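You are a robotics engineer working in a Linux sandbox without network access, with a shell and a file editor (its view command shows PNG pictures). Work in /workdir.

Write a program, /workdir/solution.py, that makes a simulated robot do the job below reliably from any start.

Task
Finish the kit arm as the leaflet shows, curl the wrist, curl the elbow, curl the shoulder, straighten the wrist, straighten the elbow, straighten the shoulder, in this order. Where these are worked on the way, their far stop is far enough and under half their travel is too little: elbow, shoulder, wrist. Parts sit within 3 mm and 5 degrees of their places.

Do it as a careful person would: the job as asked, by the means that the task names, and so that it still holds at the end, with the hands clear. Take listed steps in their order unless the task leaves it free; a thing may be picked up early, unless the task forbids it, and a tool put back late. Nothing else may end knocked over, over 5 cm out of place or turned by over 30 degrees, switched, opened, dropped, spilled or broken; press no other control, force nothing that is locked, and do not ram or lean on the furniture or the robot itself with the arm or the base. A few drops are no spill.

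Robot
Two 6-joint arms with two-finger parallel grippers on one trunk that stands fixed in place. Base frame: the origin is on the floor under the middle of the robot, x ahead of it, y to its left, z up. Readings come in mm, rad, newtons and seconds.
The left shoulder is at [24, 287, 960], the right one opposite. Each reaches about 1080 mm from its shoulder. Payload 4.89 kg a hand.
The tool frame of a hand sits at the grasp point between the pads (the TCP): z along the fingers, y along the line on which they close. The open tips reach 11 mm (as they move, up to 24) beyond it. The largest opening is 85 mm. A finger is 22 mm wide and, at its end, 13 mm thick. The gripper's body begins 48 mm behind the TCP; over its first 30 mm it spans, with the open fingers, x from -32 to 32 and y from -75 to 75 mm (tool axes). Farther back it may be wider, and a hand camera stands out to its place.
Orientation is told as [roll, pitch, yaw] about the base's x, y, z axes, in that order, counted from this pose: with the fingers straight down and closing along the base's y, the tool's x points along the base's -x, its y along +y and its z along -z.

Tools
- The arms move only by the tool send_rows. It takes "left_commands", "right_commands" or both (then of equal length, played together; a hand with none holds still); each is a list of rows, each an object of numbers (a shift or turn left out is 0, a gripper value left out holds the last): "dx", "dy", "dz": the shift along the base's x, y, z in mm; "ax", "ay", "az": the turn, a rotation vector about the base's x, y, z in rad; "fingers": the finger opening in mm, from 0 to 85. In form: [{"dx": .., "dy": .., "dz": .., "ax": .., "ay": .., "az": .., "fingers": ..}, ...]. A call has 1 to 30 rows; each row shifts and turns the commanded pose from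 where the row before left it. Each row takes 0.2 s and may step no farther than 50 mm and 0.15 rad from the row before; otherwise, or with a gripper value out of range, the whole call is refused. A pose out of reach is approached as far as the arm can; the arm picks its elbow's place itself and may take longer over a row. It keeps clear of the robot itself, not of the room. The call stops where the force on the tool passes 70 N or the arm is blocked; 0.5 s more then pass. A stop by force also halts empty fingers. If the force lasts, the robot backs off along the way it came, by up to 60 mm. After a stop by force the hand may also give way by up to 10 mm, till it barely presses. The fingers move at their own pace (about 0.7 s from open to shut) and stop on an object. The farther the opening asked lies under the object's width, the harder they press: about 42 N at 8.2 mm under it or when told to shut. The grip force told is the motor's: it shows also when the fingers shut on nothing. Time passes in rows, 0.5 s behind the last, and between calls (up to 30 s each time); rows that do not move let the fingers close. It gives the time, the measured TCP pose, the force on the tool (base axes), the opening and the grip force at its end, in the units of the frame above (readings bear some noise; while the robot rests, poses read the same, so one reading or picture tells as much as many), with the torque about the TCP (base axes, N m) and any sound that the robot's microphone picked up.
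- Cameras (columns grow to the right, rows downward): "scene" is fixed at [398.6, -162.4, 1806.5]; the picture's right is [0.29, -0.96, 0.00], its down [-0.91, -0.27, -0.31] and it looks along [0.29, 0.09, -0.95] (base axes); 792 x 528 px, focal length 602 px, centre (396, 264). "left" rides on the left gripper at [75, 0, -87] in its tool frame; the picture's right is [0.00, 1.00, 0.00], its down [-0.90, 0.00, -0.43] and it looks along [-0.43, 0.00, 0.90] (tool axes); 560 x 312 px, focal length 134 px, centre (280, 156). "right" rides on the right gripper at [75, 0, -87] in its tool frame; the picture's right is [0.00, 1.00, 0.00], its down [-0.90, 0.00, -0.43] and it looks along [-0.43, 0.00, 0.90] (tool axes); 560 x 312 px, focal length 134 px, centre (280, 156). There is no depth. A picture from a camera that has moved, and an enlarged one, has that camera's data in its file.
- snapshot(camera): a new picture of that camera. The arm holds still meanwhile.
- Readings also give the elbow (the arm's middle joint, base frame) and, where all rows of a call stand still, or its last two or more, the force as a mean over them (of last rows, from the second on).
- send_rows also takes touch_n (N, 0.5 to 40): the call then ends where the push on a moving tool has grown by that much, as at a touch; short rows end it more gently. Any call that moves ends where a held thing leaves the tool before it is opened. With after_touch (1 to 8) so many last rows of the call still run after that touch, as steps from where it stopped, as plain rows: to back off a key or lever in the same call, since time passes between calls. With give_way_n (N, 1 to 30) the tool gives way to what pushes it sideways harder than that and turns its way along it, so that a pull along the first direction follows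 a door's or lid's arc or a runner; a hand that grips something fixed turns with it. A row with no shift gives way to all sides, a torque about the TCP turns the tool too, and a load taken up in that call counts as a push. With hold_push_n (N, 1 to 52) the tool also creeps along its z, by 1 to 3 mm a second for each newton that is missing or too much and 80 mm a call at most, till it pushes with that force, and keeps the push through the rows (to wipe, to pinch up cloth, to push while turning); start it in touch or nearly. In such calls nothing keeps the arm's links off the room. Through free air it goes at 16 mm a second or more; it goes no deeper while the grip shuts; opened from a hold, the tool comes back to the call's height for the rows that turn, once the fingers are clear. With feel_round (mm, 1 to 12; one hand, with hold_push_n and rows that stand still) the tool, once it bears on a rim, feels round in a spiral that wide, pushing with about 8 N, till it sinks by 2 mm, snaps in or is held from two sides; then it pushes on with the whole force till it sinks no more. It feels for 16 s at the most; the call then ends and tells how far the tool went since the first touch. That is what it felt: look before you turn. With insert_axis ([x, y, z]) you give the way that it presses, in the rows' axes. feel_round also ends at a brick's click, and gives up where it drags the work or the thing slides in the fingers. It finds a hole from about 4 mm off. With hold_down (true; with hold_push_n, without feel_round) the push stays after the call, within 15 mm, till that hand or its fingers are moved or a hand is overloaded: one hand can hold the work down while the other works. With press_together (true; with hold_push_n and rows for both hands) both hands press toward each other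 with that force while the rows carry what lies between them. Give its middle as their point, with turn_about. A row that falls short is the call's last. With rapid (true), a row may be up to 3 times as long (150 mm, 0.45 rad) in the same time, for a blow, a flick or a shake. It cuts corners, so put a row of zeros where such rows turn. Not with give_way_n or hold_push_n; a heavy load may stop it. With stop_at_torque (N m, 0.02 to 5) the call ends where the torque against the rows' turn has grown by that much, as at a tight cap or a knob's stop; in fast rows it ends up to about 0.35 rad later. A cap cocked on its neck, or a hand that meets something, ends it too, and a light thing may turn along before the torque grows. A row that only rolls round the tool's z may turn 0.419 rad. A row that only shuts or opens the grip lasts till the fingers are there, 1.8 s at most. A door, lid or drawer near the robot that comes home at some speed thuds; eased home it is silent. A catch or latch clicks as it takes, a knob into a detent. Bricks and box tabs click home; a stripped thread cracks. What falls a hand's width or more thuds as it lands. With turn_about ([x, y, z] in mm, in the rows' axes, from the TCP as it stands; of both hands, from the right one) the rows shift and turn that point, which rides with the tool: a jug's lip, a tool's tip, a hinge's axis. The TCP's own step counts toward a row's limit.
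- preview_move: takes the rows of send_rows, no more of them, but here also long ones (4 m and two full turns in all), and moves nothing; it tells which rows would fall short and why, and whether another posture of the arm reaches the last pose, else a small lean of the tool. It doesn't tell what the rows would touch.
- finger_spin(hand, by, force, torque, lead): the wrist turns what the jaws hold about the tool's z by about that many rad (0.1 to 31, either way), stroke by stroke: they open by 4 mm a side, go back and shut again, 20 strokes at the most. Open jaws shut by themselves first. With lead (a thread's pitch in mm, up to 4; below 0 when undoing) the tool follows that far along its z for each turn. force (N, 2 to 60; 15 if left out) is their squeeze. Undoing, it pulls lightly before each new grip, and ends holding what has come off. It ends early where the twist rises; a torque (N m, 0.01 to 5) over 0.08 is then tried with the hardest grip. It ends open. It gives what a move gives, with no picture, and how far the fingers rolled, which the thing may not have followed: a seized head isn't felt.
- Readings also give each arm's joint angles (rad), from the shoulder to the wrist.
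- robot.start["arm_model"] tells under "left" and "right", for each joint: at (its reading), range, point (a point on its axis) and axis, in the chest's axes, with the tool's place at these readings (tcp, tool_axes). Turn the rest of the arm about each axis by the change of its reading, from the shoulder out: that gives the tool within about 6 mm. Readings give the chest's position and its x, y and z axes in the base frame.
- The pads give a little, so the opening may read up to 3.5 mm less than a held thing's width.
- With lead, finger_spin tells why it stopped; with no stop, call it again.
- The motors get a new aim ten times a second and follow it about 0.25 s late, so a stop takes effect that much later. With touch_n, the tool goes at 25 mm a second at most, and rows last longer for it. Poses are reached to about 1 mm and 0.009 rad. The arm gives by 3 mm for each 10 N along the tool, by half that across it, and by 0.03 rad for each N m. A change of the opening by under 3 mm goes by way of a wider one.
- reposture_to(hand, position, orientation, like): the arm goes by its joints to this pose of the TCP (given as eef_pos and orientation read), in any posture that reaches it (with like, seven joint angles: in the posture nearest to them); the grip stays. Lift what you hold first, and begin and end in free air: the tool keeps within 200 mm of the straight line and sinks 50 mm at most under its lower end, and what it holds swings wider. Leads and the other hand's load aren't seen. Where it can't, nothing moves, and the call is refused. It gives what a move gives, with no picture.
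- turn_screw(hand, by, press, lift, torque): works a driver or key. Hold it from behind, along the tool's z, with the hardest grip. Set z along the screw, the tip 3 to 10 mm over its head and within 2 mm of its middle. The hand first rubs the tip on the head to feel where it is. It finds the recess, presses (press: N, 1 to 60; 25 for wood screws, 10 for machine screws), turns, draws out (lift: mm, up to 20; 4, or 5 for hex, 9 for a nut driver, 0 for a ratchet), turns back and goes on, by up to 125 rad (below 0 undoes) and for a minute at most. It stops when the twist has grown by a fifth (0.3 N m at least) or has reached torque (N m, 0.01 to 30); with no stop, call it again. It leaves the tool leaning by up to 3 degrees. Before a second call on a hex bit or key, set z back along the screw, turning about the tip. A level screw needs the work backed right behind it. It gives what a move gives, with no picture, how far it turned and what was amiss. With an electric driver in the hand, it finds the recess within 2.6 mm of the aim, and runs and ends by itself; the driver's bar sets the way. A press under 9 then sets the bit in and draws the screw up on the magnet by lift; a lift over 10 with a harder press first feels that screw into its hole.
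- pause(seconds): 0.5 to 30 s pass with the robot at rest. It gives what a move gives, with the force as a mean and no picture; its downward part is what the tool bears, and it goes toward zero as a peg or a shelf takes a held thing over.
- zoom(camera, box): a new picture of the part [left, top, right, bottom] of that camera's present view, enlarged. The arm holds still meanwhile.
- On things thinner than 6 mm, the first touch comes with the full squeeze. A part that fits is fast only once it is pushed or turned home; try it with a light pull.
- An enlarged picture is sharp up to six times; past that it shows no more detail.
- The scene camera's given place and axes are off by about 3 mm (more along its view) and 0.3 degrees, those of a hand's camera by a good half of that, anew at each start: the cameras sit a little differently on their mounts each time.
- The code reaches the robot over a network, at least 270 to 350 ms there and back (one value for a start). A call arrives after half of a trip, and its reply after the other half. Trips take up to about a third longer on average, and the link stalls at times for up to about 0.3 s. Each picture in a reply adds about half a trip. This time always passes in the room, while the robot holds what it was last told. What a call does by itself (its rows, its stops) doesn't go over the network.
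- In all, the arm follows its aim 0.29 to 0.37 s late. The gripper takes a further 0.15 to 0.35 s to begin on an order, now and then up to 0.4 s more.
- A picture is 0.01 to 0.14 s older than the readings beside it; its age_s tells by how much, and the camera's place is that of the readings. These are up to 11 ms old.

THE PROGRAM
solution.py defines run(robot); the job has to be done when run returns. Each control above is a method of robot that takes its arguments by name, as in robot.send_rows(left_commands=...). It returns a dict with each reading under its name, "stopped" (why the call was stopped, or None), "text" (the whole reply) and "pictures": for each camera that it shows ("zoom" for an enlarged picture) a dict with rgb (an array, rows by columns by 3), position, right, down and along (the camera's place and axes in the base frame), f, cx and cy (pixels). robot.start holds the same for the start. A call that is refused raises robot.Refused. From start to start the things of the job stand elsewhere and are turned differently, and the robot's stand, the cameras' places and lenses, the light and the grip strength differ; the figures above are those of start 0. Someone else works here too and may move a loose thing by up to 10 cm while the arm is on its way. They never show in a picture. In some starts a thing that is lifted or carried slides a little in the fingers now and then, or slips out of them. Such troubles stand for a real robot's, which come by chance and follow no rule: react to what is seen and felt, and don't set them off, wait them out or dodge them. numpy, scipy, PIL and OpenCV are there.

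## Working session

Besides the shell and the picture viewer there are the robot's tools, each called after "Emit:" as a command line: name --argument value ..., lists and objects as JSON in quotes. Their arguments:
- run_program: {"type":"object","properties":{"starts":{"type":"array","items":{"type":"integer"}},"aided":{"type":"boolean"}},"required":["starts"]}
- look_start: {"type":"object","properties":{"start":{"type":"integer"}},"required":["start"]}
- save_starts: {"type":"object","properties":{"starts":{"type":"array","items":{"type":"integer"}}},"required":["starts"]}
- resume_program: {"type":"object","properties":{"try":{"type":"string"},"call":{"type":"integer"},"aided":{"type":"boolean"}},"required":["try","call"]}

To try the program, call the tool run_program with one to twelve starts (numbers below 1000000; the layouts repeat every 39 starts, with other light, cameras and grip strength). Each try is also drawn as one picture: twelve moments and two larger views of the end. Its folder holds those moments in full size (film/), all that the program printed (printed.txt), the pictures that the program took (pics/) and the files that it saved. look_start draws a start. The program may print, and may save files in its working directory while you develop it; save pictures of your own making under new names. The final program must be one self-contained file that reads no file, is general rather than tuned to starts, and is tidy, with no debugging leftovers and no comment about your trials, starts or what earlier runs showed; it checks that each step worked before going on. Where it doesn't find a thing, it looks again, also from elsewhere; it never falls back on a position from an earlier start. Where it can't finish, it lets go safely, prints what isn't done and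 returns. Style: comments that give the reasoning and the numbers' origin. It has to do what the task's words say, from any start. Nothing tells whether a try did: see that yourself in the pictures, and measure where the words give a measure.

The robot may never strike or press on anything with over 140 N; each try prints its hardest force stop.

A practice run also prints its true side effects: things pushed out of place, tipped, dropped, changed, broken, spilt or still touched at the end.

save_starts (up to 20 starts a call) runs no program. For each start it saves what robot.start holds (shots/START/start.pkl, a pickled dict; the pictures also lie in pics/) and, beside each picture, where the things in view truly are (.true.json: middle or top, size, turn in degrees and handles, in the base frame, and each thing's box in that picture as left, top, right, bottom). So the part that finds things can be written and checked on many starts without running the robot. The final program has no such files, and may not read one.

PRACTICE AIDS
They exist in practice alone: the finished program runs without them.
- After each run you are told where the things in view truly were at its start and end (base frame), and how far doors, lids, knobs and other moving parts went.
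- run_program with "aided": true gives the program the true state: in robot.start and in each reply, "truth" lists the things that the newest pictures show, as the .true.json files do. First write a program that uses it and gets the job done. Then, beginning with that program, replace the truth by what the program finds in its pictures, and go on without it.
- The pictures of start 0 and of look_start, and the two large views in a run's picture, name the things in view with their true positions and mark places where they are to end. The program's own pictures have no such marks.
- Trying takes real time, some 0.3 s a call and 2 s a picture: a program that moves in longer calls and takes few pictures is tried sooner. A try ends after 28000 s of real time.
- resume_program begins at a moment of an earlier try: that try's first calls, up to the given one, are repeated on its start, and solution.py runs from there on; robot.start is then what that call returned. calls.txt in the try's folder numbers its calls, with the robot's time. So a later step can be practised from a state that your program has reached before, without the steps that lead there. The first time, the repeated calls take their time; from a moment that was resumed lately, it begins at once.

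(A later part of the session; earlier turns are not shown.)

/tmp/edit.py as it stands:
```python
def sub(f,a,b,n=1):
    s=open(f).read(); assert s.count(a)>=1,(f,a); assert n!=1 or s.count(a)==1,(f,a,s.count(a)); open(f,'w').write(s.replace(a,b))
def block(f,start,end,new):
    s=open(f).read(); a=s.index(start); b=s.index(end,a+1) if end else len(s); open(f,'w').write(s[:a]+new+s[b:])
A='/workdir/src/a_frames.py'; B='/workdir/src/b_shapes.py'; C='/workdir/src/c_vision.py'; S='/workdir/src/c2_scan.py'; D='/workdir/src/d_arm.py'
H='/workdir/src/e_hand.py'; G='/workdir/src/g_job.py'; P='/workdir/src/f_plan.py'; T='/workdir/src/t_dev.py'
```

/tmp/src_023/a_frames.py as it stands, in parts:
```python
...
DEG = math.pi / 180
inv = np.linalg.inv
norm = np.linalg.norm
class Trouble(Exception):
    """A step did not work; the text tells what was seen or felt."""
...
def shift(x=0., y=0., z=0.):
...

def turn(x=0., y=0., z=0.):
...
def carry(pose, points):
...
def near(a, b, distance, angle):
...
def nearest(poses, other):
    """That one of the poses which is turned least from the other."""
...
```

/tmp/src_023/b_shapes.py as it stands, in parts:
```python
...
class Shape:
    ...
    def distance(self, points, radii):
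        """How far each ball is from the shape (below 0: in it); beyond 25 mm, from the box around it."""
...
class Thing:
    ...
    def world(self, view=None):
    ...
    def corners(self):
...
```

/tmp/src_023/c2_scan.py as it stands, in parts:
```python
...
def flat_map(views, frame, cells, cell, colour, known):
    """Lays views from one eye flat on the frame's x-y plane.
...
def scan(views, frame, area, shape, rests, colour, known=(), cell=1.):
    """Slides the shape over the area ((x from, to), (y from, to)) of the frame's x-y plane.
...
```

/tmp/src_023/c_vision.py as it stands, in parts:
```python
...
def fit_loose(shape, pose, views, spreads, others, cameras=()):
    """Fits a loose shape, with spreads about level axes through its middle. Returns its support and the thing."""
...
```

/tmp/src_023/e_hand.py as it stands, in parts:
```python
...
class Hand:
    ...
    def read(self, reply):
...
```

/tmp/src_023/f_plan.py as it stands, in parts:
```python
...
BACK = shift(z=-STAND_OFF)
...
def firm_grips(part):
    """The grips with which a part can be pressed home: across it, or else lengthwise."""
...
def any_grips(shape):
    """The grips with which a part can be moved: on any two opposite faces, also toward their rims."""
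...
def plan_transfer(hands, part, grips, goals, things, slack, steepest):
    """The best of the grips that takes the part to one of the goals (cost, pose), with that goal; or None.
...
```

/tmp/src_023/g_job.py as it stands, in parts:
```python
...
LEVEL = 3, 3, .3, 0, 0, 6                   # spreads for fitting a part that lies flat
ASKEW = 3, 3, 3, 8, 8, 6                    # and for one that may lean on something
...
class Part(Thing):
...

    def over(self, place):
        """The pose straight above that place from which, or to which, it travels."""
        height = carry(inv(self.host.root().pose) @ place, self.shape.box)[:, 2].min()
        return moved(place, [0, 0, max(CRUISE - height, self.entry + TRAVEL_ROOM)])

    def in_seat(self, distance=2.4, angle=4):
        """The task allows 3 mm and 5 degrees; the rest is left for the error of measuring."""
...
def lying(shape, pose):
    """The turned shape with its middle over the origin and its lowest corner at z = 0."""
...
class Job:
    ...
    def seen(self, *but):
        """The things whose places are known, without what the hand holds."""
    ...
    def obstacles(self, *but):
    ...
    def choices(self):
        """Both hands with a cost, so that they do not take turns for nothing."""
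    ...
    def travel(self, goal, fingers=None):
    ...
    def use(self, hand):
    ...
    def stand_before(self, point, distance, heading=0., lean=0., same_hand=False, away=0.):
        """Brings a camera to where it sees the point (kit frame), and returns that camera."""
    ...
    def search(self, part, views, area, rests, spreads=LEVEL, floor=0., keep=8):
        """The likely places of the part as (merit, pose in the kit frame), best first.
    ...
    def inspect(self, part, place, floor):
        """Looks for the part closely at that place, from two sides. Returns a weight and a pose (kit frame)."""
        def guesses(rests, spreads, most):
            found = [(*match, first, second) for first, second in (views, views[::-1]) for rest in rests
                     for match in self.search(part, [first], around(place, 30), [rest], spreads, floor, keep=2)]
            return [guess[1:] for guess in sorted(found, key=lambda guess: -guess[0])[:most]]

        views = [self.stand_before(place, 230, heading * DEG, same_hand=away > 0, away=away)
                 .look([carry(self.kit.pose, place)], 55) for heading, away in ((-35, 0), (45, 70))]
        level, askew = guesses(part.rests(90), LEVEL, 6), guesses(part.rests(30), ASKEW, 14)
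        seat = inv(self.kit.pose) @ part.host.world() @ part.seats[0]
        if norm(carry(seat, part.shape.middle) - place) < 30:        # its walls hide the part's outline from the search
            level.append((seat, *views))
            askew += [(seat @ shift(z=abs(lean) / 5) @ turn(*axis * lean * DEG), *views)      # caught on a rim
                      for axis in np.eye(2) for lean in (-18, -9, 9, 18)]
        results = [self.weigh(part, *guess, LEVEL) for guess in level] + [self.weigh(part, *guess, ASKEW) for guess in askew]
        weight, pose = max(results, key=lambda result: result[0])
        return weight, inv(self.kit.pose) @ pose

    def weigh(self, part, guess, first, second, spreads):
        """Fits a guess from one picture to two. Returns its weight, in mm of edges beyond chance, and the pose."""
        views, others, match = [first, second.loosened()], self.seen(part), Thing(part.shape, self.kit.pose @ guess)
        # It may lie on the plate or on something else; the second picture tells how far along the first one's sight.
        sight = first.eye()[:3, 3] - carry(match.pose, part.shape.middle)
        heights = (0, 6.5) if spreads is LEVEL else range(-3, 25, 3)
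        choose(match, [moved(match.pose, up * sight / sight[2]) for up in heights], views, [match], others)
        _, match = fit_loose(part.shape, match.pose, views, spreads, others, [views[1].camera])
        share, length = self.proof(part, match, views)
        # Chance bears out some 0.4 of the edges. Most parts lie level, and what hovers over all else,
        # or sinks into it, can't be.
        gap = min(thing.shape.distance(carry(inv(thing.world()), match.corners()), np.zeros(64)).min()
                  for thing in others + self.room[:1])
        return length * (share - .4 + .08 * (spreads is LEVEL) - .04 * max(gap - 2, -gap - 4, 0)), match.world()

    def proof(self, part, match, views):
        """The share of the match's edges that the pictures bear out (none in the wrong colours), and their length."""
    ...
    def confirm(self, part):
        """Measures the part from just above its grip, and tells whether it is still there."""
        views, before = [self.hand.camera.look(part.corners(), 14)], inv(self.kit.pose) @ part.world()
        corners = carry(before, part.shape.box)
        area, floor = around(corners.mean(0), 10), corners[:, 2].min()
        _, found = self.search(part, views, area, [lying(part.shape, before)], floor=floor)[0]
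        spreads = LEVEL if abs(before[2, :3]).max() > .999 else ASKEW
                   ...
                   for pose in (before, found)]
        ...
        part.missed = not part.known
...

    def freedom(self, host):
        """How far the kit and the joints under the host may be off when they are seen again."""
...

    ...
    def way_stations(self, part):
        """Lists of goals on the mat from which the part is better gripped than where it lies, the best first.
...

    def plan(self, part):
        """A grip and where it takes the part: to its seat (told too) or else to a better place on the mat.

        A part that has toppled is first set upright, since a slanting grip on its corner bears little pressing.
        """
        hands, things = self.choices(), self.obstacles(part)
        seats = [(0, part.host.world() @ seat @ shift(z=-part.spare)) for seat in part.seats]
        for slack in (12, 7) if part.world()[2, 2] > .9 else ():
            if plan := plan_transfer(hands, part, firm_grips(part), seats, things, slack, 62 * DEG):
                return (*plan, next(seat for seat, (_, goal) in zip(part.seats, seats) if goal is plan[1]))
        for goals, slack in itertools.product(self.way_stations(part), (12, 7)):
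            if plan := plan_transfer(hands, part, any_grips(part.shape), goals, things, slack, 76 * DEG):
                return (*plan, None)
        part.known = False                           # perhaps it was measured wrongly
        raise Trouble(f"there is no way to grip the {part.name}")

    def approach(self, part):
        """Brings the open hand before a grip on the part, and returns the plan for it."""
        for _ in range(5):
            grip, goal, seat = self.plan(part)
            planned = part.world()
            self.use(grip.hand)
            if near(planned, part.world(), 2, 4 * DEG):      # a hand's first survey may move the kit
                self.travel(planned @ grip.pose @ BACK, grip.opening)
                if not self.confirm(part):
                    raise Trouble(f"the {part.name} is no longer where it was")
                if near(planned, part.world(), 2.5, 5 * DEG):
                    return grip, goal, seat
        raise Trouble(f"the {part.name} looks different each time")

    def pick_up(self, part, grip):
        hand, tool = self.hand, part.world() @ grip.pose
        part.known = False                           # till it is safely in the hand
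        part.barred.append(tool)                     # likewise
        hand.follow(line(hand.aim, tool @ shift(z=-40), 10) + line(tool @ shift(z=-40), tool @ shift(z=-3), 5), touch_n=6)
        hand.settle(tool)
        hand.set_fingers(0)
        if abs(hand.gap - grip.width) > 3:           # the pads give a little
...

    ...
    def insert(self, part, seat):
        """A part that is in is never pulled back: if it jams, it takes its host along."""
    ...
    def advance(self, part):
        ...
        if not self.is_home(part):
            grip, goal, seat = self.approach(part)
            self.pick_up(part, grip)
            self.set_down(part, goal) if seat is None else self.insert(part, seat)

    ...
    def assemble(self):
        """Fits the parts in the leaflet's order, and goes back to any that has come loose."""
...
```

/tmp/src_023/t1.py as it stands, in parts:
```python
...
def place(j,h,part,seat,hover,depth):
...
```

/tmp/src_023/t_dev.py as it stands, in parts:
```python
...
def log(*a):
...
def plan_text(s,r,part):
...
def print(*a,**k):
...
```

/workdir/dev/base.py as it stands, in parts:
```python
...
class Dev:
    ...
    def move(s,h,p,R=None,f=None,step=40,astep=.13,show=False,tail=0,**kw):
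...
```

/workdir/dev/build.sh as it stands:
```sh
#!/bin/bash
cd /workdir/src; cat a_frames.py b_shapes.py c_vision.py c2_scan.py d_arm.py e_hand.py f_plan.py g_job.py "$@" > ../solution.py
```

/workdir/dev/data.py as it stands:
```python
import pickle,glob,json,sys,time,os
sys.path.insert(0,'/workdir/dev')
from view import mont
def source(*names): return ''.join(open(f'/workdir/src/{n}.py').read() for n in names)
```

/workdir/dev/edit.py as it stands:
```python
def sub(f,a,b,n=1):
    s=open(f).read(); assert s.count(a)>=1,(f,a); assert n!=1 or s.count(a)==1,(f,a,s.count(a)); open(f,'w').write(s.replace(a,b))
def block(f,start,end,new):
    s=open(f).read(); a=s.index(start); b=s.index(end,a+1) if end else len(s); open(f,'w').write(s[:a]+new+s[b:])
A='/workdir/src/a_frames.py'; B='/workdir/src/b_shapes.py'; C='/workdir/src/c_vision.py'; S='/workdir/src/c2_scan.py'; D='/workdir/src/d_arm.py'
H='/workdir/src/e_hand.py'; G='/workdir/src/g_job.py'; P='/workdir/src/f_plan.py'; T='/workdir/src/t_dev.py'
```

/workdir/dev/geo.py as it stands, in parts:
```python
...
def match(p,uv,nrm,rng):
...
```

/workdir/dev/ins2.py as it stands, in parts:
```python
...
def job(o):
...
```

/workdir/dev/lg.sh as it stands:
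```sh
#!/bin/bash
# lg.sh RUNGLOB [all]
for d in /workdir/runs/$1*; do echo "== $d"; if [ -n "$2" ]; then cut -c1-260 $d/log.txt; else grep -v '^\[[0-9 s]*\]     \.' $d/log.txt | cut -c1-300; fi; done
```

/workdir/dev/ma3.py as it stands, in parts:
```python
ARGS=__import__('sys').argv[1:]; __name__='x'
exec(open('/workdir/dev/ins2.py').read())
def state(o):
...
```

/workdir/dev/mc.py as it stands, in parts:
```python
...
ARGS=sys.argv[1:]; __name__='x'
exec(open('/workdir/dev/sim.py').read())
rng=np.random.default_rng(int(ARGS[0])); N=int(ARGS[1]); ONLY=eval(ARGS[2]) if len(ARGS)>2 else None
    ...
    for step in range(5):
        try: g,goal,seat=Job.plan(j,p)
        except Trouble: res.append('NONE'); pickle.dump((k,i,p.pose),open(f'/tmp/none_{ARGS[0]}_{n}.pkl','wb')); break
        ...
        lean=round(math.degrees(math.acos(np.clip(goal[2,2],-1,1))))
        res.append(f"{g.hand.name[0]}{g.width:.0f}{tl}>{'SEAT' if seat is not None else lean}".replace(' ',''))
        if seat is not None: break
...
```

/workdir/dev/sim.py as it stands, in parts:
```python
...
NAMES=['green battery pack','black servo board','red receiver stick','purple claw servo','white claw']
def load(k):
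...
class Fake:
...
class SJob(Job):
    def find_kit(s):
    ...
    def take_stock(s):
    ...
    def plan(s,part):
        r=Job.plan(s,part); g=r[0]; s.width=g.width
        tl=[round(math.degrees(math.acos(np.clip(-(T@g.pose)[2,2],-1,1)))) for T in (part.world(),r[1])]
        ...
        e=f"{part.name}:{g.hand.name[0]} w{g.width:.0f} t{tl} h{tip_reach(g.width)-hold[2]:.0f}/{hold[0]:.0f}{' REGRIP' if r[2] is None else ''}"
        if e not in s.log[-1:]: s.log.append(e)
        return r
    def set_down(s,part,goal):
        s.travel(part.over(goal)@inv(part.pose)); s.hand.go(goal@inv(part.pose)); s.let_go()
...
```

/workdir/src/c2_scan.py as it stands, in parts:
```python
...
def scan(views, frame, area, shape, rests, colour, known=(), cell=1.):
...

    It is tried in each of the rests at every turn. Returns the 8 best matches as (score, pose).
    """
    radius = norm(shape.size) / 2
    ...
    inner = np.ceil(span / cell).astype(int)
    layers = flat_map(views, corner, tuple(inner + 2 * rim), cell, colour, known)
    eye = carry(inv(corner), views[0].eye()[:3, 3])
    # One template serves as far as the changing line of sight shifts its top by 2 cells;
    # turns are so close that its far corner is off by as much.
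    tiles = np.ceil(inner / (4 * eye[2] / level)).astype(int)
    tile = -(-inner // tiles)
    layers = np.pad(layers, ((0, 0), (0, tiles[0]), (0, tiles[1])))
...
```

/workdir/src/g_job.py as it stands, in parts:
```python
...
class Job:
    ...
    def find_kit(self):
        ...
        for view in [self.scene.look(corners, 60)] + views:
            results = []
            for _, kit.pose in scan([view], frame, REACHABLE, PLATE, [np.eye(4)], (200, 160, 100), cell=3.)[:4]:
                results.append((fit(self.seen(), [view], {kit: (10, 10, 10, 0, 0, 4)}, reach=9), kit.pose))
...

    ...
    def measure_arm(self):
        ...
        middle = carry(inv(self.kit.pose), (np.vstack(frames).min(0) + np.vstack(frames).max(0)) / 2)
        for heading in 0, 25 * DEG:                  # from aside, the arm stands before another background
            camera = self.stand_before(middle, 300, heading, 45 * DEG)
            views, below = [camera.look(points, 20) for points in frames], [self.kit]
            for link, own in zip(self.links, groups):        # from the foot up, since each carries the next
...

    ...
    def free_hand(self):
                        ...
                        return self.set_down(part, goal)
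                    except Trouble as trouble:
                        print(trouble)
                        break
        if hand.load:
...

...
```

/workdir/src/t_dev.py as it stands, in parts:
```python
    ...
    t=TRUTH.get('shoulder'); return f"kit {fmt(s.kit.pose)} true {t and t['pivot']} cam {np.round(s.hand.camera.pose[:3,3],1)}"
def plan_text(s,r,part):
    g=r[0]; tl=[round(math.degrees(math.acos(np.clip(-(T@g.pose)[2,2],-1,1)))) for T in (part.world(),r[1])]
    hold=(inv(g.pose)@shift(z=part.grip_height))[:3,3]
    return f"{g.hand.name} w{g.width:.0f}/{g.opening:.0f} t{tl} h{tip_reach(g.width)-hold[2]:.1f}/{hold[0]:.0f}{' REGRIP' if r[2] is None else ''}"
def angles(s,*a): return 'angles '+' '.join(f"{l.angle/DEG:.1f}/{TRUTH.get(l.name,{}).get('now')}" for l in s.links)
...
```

View /tmp/v.png

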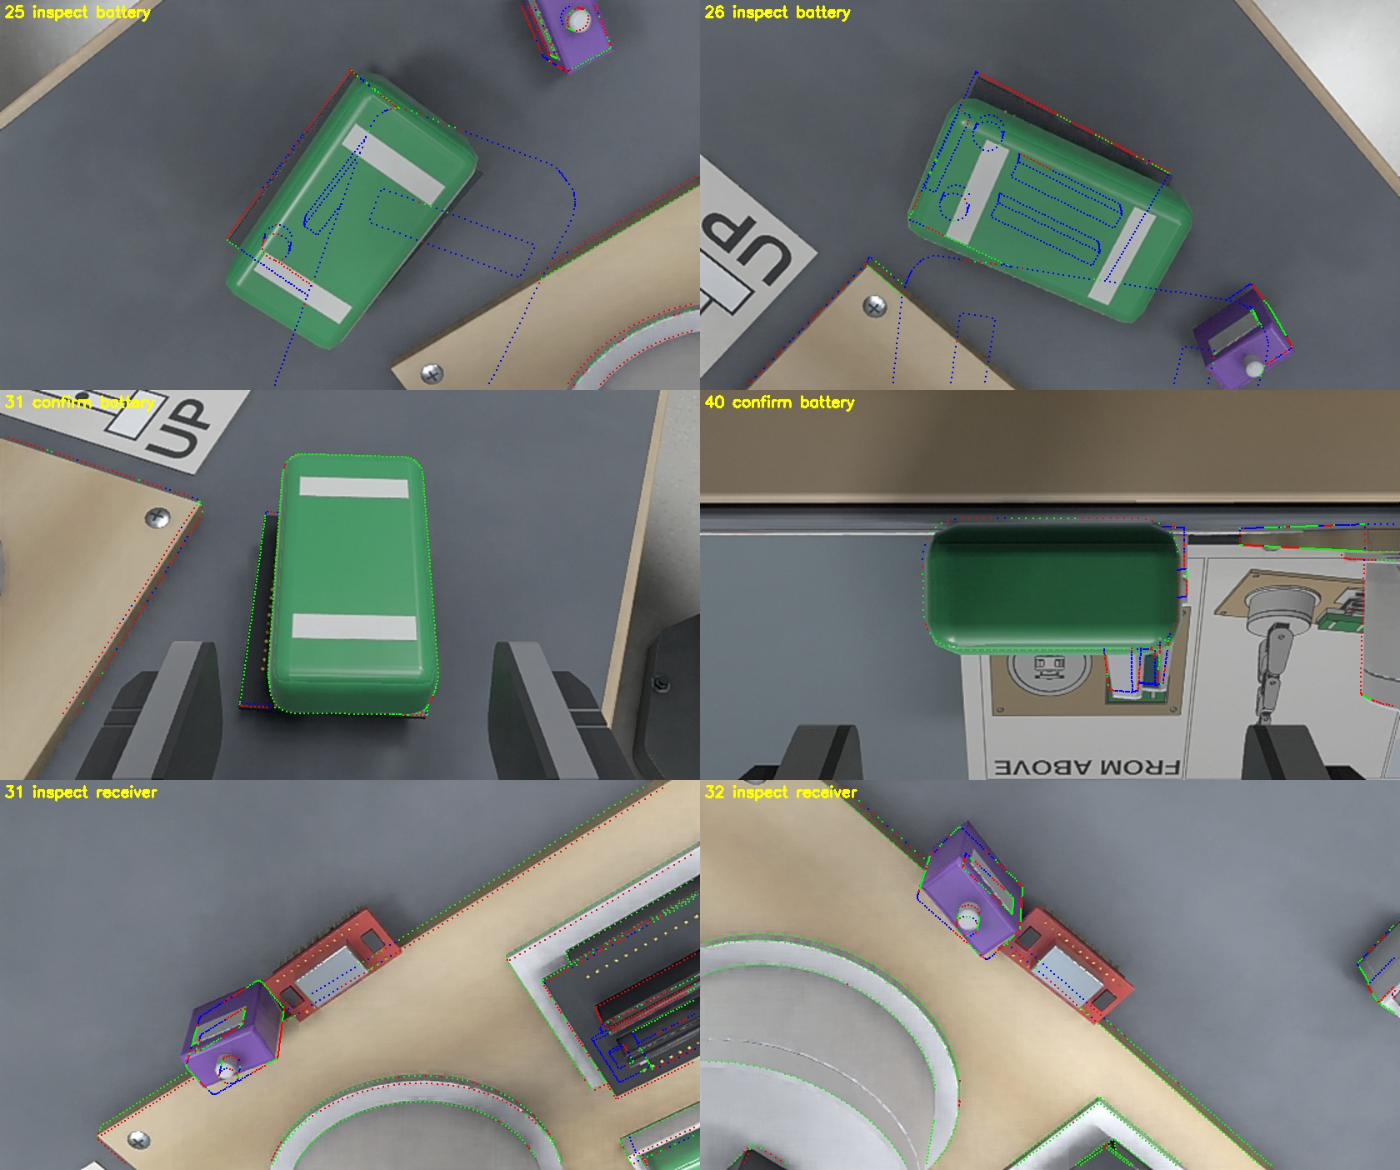

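```bash
cd /workdir; cat > /tmp/e6.py <<'EOF'
import sys; sys.path.insert(0,'/workdir/dev')
from edit import *
sub(S,'''    It is tried in each of the rests at every turn. Returns the 8 best matches as (score, pose).
''','''    It is tried in each of the rests at every turn. Returns the 8 best matches as (score, pose),
    or none if the camera is too low to look down on the shape.
''')
sub(S,'''    layers = flat_map(views, corner, tuple(inner + 2 * rim), cell, colour, known)
    eye = carry(inv(corner), views[0].eye()[:3, 3])
''','''    eye = carry(inv(corner), views[0].eye()[:3, 3])
    if eye[2] < 2 * radius:
        return []
    layers = flat_map(views, corner, tuple(inner + 2 * rim), cell, colour, known)
''')
sub(G,'''    def over(self, place):''','''    def flipped(self, pose):
        """The pose turned over in its place. The outline stays much the same, so a search may mix them up."""
        return pose @ shift(*self.shape.middle) @ turn(x=math.pi) @ shift(*-self.shape.middle)

    def over(self, place):''')
sub(G,'''        weight, pose = max(results, key=lambda result: result[0])
        return weight, inv(self.kit.pose) @ pose
''','''        best = max(results, key=lambda result: result[0])
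        return max(best, self.weigh(part, part.flipped(best[1]), *views, ASKEW), key=lambda result: result[0])
''')
sub(G,'''        return length * (share - .4 + .08 * (spreads is LEVEL) - .04 * max(gap - 2, -gap - 4, 0)), match.world()
''','''        share += .08 * (spreads is LEVEL) - .04 * max(gap - 2, -gap - 4, 0)
        return length * (share - .4), inv(self.kit.pose) @ match.world()
''')
block(G,'        _, found = self.search(part, views, area, [lying(part.shape, before)], floor=floor)[0]','    def freedom(self, host):','''        found = [pose for _, pose in self.search(part, views, area, [lying(part.shape, before)], floor=floor)[:1]]
        spreads = LEVEL if abs(before[2, :3]).max() > .999 else ASKEW
        matches = [fit_loose(part.shape, self.kit.pose @ pose, views, spreads, self.seen(part))[1]
                   for pose in (before, part.flipped(before), *found)]
        shares = [self.proof(part, match, views)[0] for match in matches]
        # If it has been missed and found again since, it is this picture that shows it badly.
        part.known = max(shares) > .5 or part.missed
        part.missed = not part.known
        if part.known:                               # from low down, the search may turn it end for end
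            pose = inv(self.kit.pose) @ matches[np.argmax([max(shares[0] + .2, .5), *shares[1:]])].world()
            part.pose, part.parent = nearest([pose @ same for same in part.alike], before), self.kit
        return part.known

''')
block(G,'    def plan(self, part):','    def pick_up(self, part, grip):','''    def plan(self, part):
        """The next move for the part's sake: what is moved, the grip, the goal, and the seat if that is the goal.

        Other goals are better places on the mat. A part that has toppled is first set upright there, since
        a slanting grip on its corner bears little pressing. If it is hemmed in, what lies next to it goes there.
        """
        def gap(other):
            return other.shape.distance(carry(inv(other.world()), part.corners()), np.zeros(64)).min()

        hands = self.choices()
        seats = [(0, part.host.world() @ seat @ shift(z=-part.spare)) for seat in part.seats]
        for slack in (12, 7) if part.world()[2, 2] > .9 else ():
            if plan := plan_transfer(hands, part, firm_grips(part), seats, self.obstacles(part), slack, 62 * DEG):
                return (part, *plan, next(seat for seat, (_, goal) in zip(part.seats, seats) if goal is plan[1]))
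        beside = [other for other in self.seen(part) if other in self.parts and not other.in_seat() and gap(other) < 28]
        for loose in [part, *sorted(beside, key=gap)]:
            for goals, slack in itertools.product(self.way_stations(loose), (12, 7)):
                if plan := plan_transfer(hands, loose, any_grips(loose.shape), goals, self.obstacles(loose), slack, 76 * DEG):
                    return (loose, *plan, None)
        part.known = False                           # perhaps it was measured wrongly
        raise Trouble(f"there is no way to grip the {part.name}")

    def approach(self, wanted):
        """Brings the open hand before the grip of the next move, and returns the plan for that move."""
        for _ in range(5):
            part, grip, goal, seat = self.plan(wanted)
            planned = part.world()
            self.use(grip.hand)
            if near(planned, part.world(), 2, 4 * DEG):      # a hand's first survey may move the kit
                self.travel(planned @ grip.pose @ BACK, grip.opening)
                if not self.confirm(part):
                    raise Trouble(f"the {part.name} is no longer where it was")
                if near(planned, part.world(), 2.5, 5 * DEG):
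                    return part, grip, goal, seat
        raise Trouble(f"the {wanted.name} looks different each time")

''')
sub(G,'''            grip, goal, seat = self.approach(part)
''','''            part, grip, goal, seat = self.approach(part)
''')
sub(T,'''def plan_text(s,r,part):
    g=r[0];''','''def plan_text(s,r,part):
    part,r=r[0],r[1:]; g=r[0];''')
sub(T,'''    return f"{g.hand.name} w{g.width:.0f}/''','''    return f"{part.name} {g.hand.name} w{g.width:.0f}/''')
EOF
python /tmp/e6.py; grep -n "self.search(" src/g_job.py; grep -n "scan(" src/g_job.py; awk 'length>125' src/[a-g]*.py
```

```text
260:            merit, pose = self.search(part, views, MAT, [np.eye(4)])[0]
290:                       for match in self.search(part, views, area, part.rests(90), (3, 3, 5, 3, 3, 6), keep=5)]
325:                     for match in self.search(part, [first], around(place, 30), [rest], spreads, floor, keep=2)]
373:        found = [pose for _, pose in self.search(part, views, area, [lying(part.shape, before)], floor=floor)[:1]]
209:            for _, kit.pose in scan([view], frame, REACHABLE, PLATE, [np.eye(4)], (200, 160, 100), cell=3.)[:4]:
249:        for score, pose in scan(views, frame, area, part.shape, rests, part.colour, others)[:keep]:
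                if plan := plan_transfer(hands, loose, any_grips(loose.shape), goals, self.obstacles(loose), slack, 76 * DEG):
```

```bash
cd /workdir; cat > /tmp/e7.py <<'EOF'
import sys; sys.path.insert(0,'/workdir/dev')
from edit import *
sub(G,'''        for loose in [part, *sorted(beside, key=gap)]:
            for goals, slack in itertools.product(self.way_stations(loose), (12, 7)):
                if plan := plan_transfer(hands, loose, any_grips(loose.shape), goals, self.obstacles(loose), slack, 76 * DEG):
''','''        for loose in [part, *sorted(beside, key=gap)]:
            grips, things = any_grips(loose.shape), self.obstacles(loose)
            for goals, slack in itertools.product(self.way_stations(loose), (12, 7)):
                if plan := plan_transfer(hands, loose, grips, goals, things, slack, 76 * DEG):
''')
sub(G,'''            results = []
            for _, kit.pose in scan(''','''            results = [(0, kit.pose)]
            for _, kit.pose in scan(''')
sub('/workdir/dev/sim.py','r=Job.plan(s,part); g=r[0]; s.width=g.width','r0=Job.plan(s,part); part,r=r0[0],r0[1:]; g=r[0]; s.width=g.width')
sub('/workdir/dev/sim.py','''s.log.append(e)
        return r
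''','''s.log.append(e)
        return r0
''')
sub('/workdir/dev/mc.py','try: g,goal,seat=Job.plan(j,p)','try: p,g,goal,seat=Job.plan(j,j.parts[i])')
sub('/workdir/dev/mc.py','res.append(f"{g.hand.name[0]}','res.append(f"{"" if p is j.parts[i] else p.name}{g.hand.name[0]}')
EOF
python /tmp/e7.py
cat > /tmp/p3.py <<'EOF'
__name__='x'
exec(open('/workdir/dev/ins2.py').read())
def state(o):
    j=job(o)
    for x,p,par in o[4]: x.pose,x.parent=p,par
    return j
def rep(p,T,t): return f"err {np.round(carry(T,p.shape.middle)-t['centre'],1)} tilt {math.degrees(math.acos(np.clip(T[2,2],-1,1))):.0f}/{t['tilt']}"
class Cam:
    def __init__(s,v): s.v=list(v)
    def look(s,*a): return s.v.pop(0)
for f in ('058','062','133'):
    o=load(f'/workdir/runs/023_start199/snap_{f}_inspect.pkl'); j=job(o); p,place,floor=o[7]; cam=Cam(o[0][-2:]); j.stand_before=lambda *a,**k:cam
    w,T=j.inspect(p,place,floor); print(f,w/norm(p.shape.size),rep(p,j.kit.pose@T,o[8][NAMES[p.name]]))
for f in ('116','139'):
    o=load(f'/workdir/runs/023_start199/snap_{f}_confirm.pkl'); j=state(o); p=o[7][0]; p.known=True; j.hand.camera.look=lambda *a:o[0][-1]
    print(f,j.confirm(p),rep(p,p.world(),o[8][NAMES[p.name]]))
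o=load('/workdir/runs/023_start211/snap_093_locate.pkl'); j=job(o); poses=[inv(j.kit.pose)@p.world() for p in j.parts]
exec(open('/workdir/dev/sim.py').read())
st,t=load(211%39); rb=Fake(st); JOB=j=SJob(rb); rb.job=j; j.truth=t; j.log=[]; j.width=0
j.find_kit(); j.take_stock()
for h in j.hands: h.kit_pose=j.kit.pose
for q,T in zip(j.parts,poses): q.pose=T
for q in j.parts[:2]: q.pose,q.parent=q.seats[0],q.host
rb.job.robot.catches=1
try: j.assemble()
except Trouble as e: print(e)
print(j.log)
EOF
python /tmp/p3.py
```

```text
058 1.8221398874672365 err [  1.2  -6.9 -12.3] tilt 180/0
062 5.021953363432 err [ 0.4 -0.7  0.1] tilt 0/0
133 3.378247107019792 err [ 0.9 -0.1  0.1] tilt 180/180
116 True err [ 0.3  0.1 -0. ] tilt 179/0
139 True err [-0.6  0.8 -0.2] tilt 180/180Traceback (most recent call last):
  File "/tmp/p3.py", line 17, in <module>
    o=load('/workdir/runs/023_start211/snap_093_locate.pkl'); j=job(o); poses=[inv(j.kit.pose)@p.world() for p in j.parts]
  File "<string>", line 11, in load
FileNotFoundError: [Errno 2] No such file or directory: '/workdir/runs/023_start211/snap_093_locate.pkl'
```

```bash
cd /workdir; ls runs/023_start211/snap_09*; sed -i 's/snap_093_locate/snap_093_inspect/; s/^for f in (.058.,.062.,.133.):/for f in ():/' /tmp/p3.py; sed -i 's/^class Cam:/_pr=Job.proof\ndef pr(*a):\n    r=_pr(*a); print(np.round(r,2)); return r\nJob.proof=pr\nclass Cam:/; s/j=job(o); poses=/j=job(o); j.parts[2].pose,j.parts[2].parent=shift(777,41,742)@turn(z=-132*DEG),None; poses=/' /tmp/p3.py; python /tmp/p3.py
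```

```text
runs/023_start211/snap_093_inspect.pkl
[  0.94 233.01]
[  0.96 364.51]
[  0.6  231.51]
116 True err [ 0.3  0.1 -0. ] tilt 179/0
[  0.71 113.63]
[  0.71 113.63]
139 True err [-0.6  0.8 -0.2] tilt 180/180
['claw servo:l w12 t[30, 30] h2/-7 REGRIP', 'receiver:l w36 t[20, 20] h4/7', 'claw servo:r w12 t[10, 10] h7/0', 'claw:r w19 t[20, 20] h12/0']
```

```bash
cd /workdir; cat > /tmp/e8.py <<'EOF'
import sys; sys.path.insert(0,'/workdir/dev')
from edit import *
sub(G,'for pose in (before, part.flipped(before), *found)]','for pose in (before, *found)]')
sub(G,'''    def flipped(self, pose):
        """The pose turned over in its place. The outline stays much the same, so a search may mix them up."""
        return pose @ shift(*self.shape.middle) @ turn(x=math.pi) @ shift(*-self.shape.middle)

''','')
sub(G,'''        return max(best, self.weigh(part, part.flipped(best[1]), *views, ASKEW), key=lambda result: result[0])
''','''        # Turned over, it has much the same outline, so the search may have mixed the two up.
        flipped = best[1] @ shift(*part.shape.middle) @ turn(x=math.pi) @ shift(*-part.shape.middle)
        return max(best, self.weigh(part, flipped, *views, ASKEW), key=lambda result: result[0])
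''')
sub(G,'''        except Trouble as trouble:
            print(f"stopped: {trouble}")
''','''        except Exception as trouble:                 # whatever it was, the hand still has to let go and draw back
            print(f"stopped: {trouble}")
''')
EOF
python /tmp/e8.py; cat src/e_hand.py; dev/lg.sh 023_start202 all | grep -B8 -A3 'PRINT the left hand fell short' | cut -c1-220;  dev/lg.sh 023_start196 | grep -B3 -A6 'PRINT the battery is no longer' | grep -v search | cut -c1-200
```

```text
class Robot:
    """The robot's controls, and a count of the catches that hold: one more for a snap, one less for a pop."""

    def __init__(self, controls):
        self.controls, self.start, self.catches = controls, controls.start, 0

    def call(self, control, **arguments):
        try:
            reply = getattr(self.controls, control)(**arguments)
        except self.controls.Refused as refusal:
            raise Trouble(f"{control} was refused: {refusal}") from refusal
        heard = " ".join(re.findall("heard:.*", reply["text"]))
        self.catches += heard.count("snap") - heard.count("pop")
        return reply


class Hand:
    """One arm: what it last read, what it was last told, and what it holds."""

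    def __init__(self, robot, name):
        self.robot, self.name, self.side = robot, name, 1 if name == "left" else -1
        self.read(robot.start)
        self.aim = self.pose            # rows add up on the commanded pose, not on the measured one
        self.camera = Camera(robot, name, self)
        self.kit_pose = None            # as this hand measures it; the two hands differ by up to 3 mm
        self.load, self.opening = None, 85.          # the part it holds, and the gap that lets it go
        self.park = parking_place(self.side, robot.start["pictures"]["scene"])
        self.other_park = parking_place(-self.side, robot.start["pictures"]["scene"])

    def world(self, view=None):
        return view.tool if view else self.pose

    def read(self, reply):
        self.pose = np.eye(4)
        self.pose[:3, :3] = Rotation.from_euler("xyz", reply[self.name + "_orientation"]).as_matrix()
        self.pose = moved(self.pose @ FINGERS_DOWN, reply[self.name + "_eef_pos"])
        self.gap = min(max(reply[self.name + "_finger_gap"], 0.), 85.)
        self.force = np.array(reply[self.name + "_wrist_force"])

    def send(self, poses, fingers=None, **options):
        """One row to each of the poses. Returns why the robot stopped early, or None."""
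        for first in range(0, len(poses), 30):
            stretch = [self.aim, *poses[first:first + 30]]
            rows = [dict(zip(("dx", "dy", "dz", "ax", "ay", "az"), map(float, np.concatenate(step_between(a, b)))))
                    for a, b in zip(stretch, stretch[1:])]
            if fingers is not None:
                rows[0]["fingers"] = float(fingers)
            reply = self.robot.call("send_rows", **{self.name + "_commands": rows}, **options)
            self.read(reply)
            self.aim = stretch[-1]
            if reply["stopped"]:
                self.aim = self.pose
                return reply["stopped"]
        return None

    def follow(self, poses, **options):
        """Like send, for a move that should meet nothing."""
        stopped = self.send(poses, **options)
        self.aim = self.pose            # long moves end a little off, and that would add up
        if stopped:
            raise Trouble(f"the {self.name} hand was stopped: {stopped}")
        if not near(self.pose, poses[-1], 12, .08):
            raise Trouble(f"the {self.name} hand fell short of its aim")

    def go(self, goal, stride=20., **options):
        self.follow(line(self.aim, goal, stride), **options)

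    def set_fingers(self, gap):
        self.send([self.aim] * 3, fingers=min(gap, 85))

    def holds(self):
        """Whether anything is left between the fingers once they have had time to shut."""
        self.set_fingers(0)
        return self.gap > 4

    def settle(self, goal):
        """The arm comes to rest up to 3 mm and 0.01 rad from its aim; this aims off by as much.

        Each move brings a new error of some 0.5 mm, so it is no use to ask for less.
        """
        for _ in range(5):
            way, spin = step_between(self.pose, goal)
            if abs(way).max() < .6 and norm(spin) < .008:
                break
            aim = turn(*spin * (norm(spin) > .004)) @ self.aim
            aim[:3, 3] = self.aim[:3, 3] + .7 * way
            self.go(aim)
[226 531s]     . l 3  0.0 [739.9, -55.7, 1077.0] F [-0.2, -0.3, -0.7] T [-0.03, 0.0, -0.03] gap 0.1 33.1  
[226 531s] PRINT the left hand was stopped: test drop
[227 533s]     . l 3  0.0 [739.9, -55.7, 1077.1] F [-0.5, 0.3, 0.6] T [0.0, 0.0, -0.02] gap 0.1 32.4  
[228 534s]     . l 3  0.0 [739.9, -55.7, 1077.0] F [0.6, -0.3, -0.7] T [0.01, 0.0, 0.0] gap 0.1 32.4  
[229 537s]     . l 4 {'touch_n': 15}  [734.2, -60.2, 1113.4] F [0.7, -0.2, 0.9] T [-0.01, 0.01, 0.02] gap 0.1 33.1  left hand out of reach, approached as far as the arm can: row 3 (row 3: joint 3 at its end (1 is at the 
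[229 537s] free_hand ->    cpu 0
[230 541s]     . l 15  85.0 [642.6, 70.1, 1035.1] F [0.3, -0.1, 0.6] T [0.0, 0.05, 0.02] gap 85.1 0.1  
[230 541s] measure_arm -> FAIL Trouble('the left hand fell short of its aim') angles 0.2/0.0 -0.4/0.0 0.6/0.0 share 0.67 ov60-59 cpu 0
[230 541s] PRINT the left hand fell short of its aim
[230 541s] free_hand ->    cpu 0
[231 542s]     . l 2  85.0 [641.9, 65.3, 1051.7] F [0.0, 0.1, -0.4] T [-0.01, 0.02, 0.0] gap 85.1 0.1  
[233 542s] measure_arm ->  angles -0.0/0.0 0.0/0.0 0.1/0.0 share 0.71 ov60-61 cpu 3
[46 99s] plan battery ->  left w37/49 t[0, 0] h9.0/0  cpu 1
[48 117s] confirm battery ->  False err [ 0.7 -0.3  0.3] yaw 0.0 tilt 0/0 share 0.76 ov24-24 cpu 1
[48 117s] PRINT the battery is no longer where it was
[49 122s] free_hand ->    cpu 0
[51 127s] check_seat battery left ->  False at -0.0 -0.2 -1.4 | 0.9 -0.6 0.2 err [  9.5 -18.2  -9.8] yaw -17.8 tilt 1/0 ev 0.00 share 0.28 ov25-25 cpu 0
[55 135s] inspect battery ->  w 5.0 err [ 1.   0.  -1.4] yaw 0.2 tilt 0/0 share 0.26 ov26-27 cpu 13
[55 135s] locate battery ->  err [ 1.   0.  -1.4] yaw 0.2 tilt 0/0 share 0.26 ov25-27 cpu 14
[55 135s] plan battery ->  left w37/49 t[0, 0] h9.0/0  cpu 1
```

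```bash
cd /workdir; grep -h 'measure_arm' runs/023_*/log.txt | python -c "
import sys,re,numpy as np
e=[];sh=[]
for l in sys.stdin:
    a=re.findall(r'(-?[\d.]+)/(-?[\d.]+)',l); e.append([float(x)-float(y) for x,y in a]); m=re.search(r'ov(\d+)-(\d+) cpu (\d+)',l); sh.append((int(m[2])-int(m[1])+1,int(m[3])))
e=np.array(e); print(len(e),np.percentile(abs(e),[50,90,100],axis=0).round(1).tolist(),np.bincount(np.array(sh)[:,0]),np.array(sh)[:,1].mean())"; grep -c 'inspect' runs/023_*/log.txt; grep -h 'changed_areas' runs/023_*/log.txt | cut -c1-170 | head -24
```

```text
80 [[0.2, 0.3, 0.3], [0.3, 0.7, 0.9], [0.6, 1.9, 2.1]] [ 1  0 79] 3.4375
runs/023_start195/log.txt:1
runs/023_start196/log.txt:4
runs/023_start199/log.txt:6
runs/023_start201/log.txt:5
runs/023_start202/log.txt:5
runs/023_start203/log.txt:1
runs/023_start204/log.txt:1
runs/023_start208/log.txt:4
runs/023_start211/log.txt:6
runs/023_start213/log.txt:8
[176 361s] changed_areas ->  [[677.0, 9.0], [783.0, 58.0], [731.0, 171.0], [854.0, 60.0], [695.0, -205.0], [684.0, -86.0], [632.0, -188.0], [937.0, -15.0]] share 0.71 ov3
[42 84s] changed_areas ->  [[659.0, -12.0], [630.0, 166.0]] share 0.66 ov16-21 cpu 0
[156 319s] changed_areas ->  [[620.0, 18.0], [631.0, 167.0], [474.0, 3.0], [673.0, -30.0], [469.0, -205.0], [403.0, -160.0], [376.0, -65.0], [587.0, 44.0]] share 0.71 ov4
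[210 434s] changed_areas ->  [[465.0, -24.0], [620.0, 18.0], [630.0, 166.0], [673.0, -30.0], [389.0, -128.0], [469.0, -205.0], [376.0, -65.0], [670.0, -133.0], [587.0, 44
[54 124s] changed_areas ->  [[691.0, -52.0], [905.0, 82.0]] share 0.77 ov17-22 cpu 0
[129 328s] changed_areas ->  [[607.0, -113.0], [905.0, 82.0]] share 0.50 ov32-35 cpu 0
[38 97s] changed_areas ->  [[658.0, 42.0], [850.0, -70.0]] share 0.67 ov16-18 cpu 0
[59 155s] changed_areas ->  [[805.0, 50.0], [658.0, 43.0], [849.0, -69.0]] share 0.53 ov22-26 cpu 0
[112 294s] changed_areas ->  [[663.0, 47.0], [797.0, -22.0], [828.0, 85.0], [850.0, -70.0], [559.0, -132.0], [755.0, -4.0]] share 0.31 ov36-41 cpu 0
[140 366s] changed_areas ->  [[797.0, -22.0], [658.0, 43.0], [829.0, 85.0], [849.0, -69.0], [651.0, -17.0], [559.0, -132.0], [755.0, -3.0]] share 0.69 ov45-50 cpu 0
[65 138s] changed_areas ->  [[724.0, 74.0], [666.0, 115.0], [852.0, 1.0]] share 0.74 ov19-24 cpu 1
[149 312s] changed_areas ->  [[799.0, 53.0], [666.0, 114.0], [711.0, 69.0], [852.0, 1.0], [521.0, -108.0], [498.0, -39.0]] share 0.72 ov36-41 cpu 1
[193 428s] changed_areas ->  [[799.0, 53.0], [666.0, 115.0], [712.0, 69.0], [851.0, 2.0], [523.0, -101.0], [497.0, -40.0]] share 0.75 ov48-53 cpu 1
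[257 589s] changed_areas ->  [[799.0, 53.0], [666.0, 115.0], [711.0, 69.0], [593.0, -45.0], [851.0, 2.0], [521.0, -108.0], [791.0, -148.0], [496.0, -39.0]] share 0.24 ov6
[68 125s] changed_areas ->  [[551.0, 183.0], [682.0, 254.0], [734.0, 101.0], [325.0, -50.0], [431.0, -123.0], [344.0, 7.0], [288.0, 3.0], [426.0, -17.0]] share 0.69 ov19-
[137 252s] changed_areas ->  [[521.0, 95.0], [436.0, 212.0], [399.0, -65.0], [595.0, 102.0], [465.0, -169.0], [475.0, -120.0], [405.0, -189.0], [384.0, -253.0], [672.0, 1
[36 85s] changed_areas ->  [[678.0, 104.0]] share 0.77 ov16-18 cpu 0
[55 156s] changed_areas ->  [[675.0, 88.0]] share 0.66 ov22-23 cpu 0
[121 307s] changed_areas ->  [[679.0, 86.0], [799.0, 53.0], [886.0, 131.0], [851.0, 4.0], [617.0, -204.0], [762.0, 76.0]] share 0.74 ov33-38 cpu 1
[174 415s] changed_areas ->  [[671.0, 92.0], [796.0, 49.0], [886.0, 131.0], [851.0, 4.0], [617.0, -204.0], [687.0, 7.0], [635.0, 31.0], [762.0, 77.0], [717.0, -14.0]] sha
[89 195s] changed_areas ->  [[877.0, 49.0], [614.0, -60.0], [869.0, 194.0], [928.0, -0.0], [696.0, 5.0], [780.0, 40.0]] share 0.37 ov25-30 cpu 1
[101 235s] changed_areas ->  [[875.0, 47.0], [614.0, -60.0], [869.0, 194.0], [928.0, 0.0], [696.0, 4.0], [781.0, 40.0]] share 0.44 ov33-38 cpu 1
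[114 278s] changed_areas ->  [[876.0, 48.0], [613.0, -59.0], [869.0, 194.0], [928.0, -0.0], [695.0, 5.0], [781.0, 40.0]] share 0.29 ov41-46 cpu 1
[126 319s] changed_areas ->  [[876.0, 48.0], [614.0, -60.0], [869.0, 195.0], [928.0, 0.0], [696.0, 4.0], [781.0, 40.0]] share 0.76 ov49-54 cpu 1
```

```bash
cd /workdir; cat > /tmp/e9.py <<'EOF'
import sys; sys.path.insert(0,'/workdir/dev')
from edit import *
sub(G,'''        for heading in 0, 25 * DEG:                  # from aside, the arm stands before another background
            camera = self.stand_before(middle, 300, heading, 45 * DEG)
''','''        shares = [0]
        for heading in 0, 25 * DEG, -25 * DEG:       # from aside, the arm stands before another background
            try:
                camera = self.stand_before(middle, 300, heading, 45 * DEG)
            except Trouble as trouble:
                print(trouble)
                continue
''')
EOF
python /tmp/e9.py; dev/build.sh t_dev.py; python -c "import solution"; rm -rf /tmp/src_024; cp -r src /tmp/src_024; df -h /workdir | tail -1; du -sh runs
```

```text
/dev/vda        252G   15G   68G  18% /
13G	runs
```

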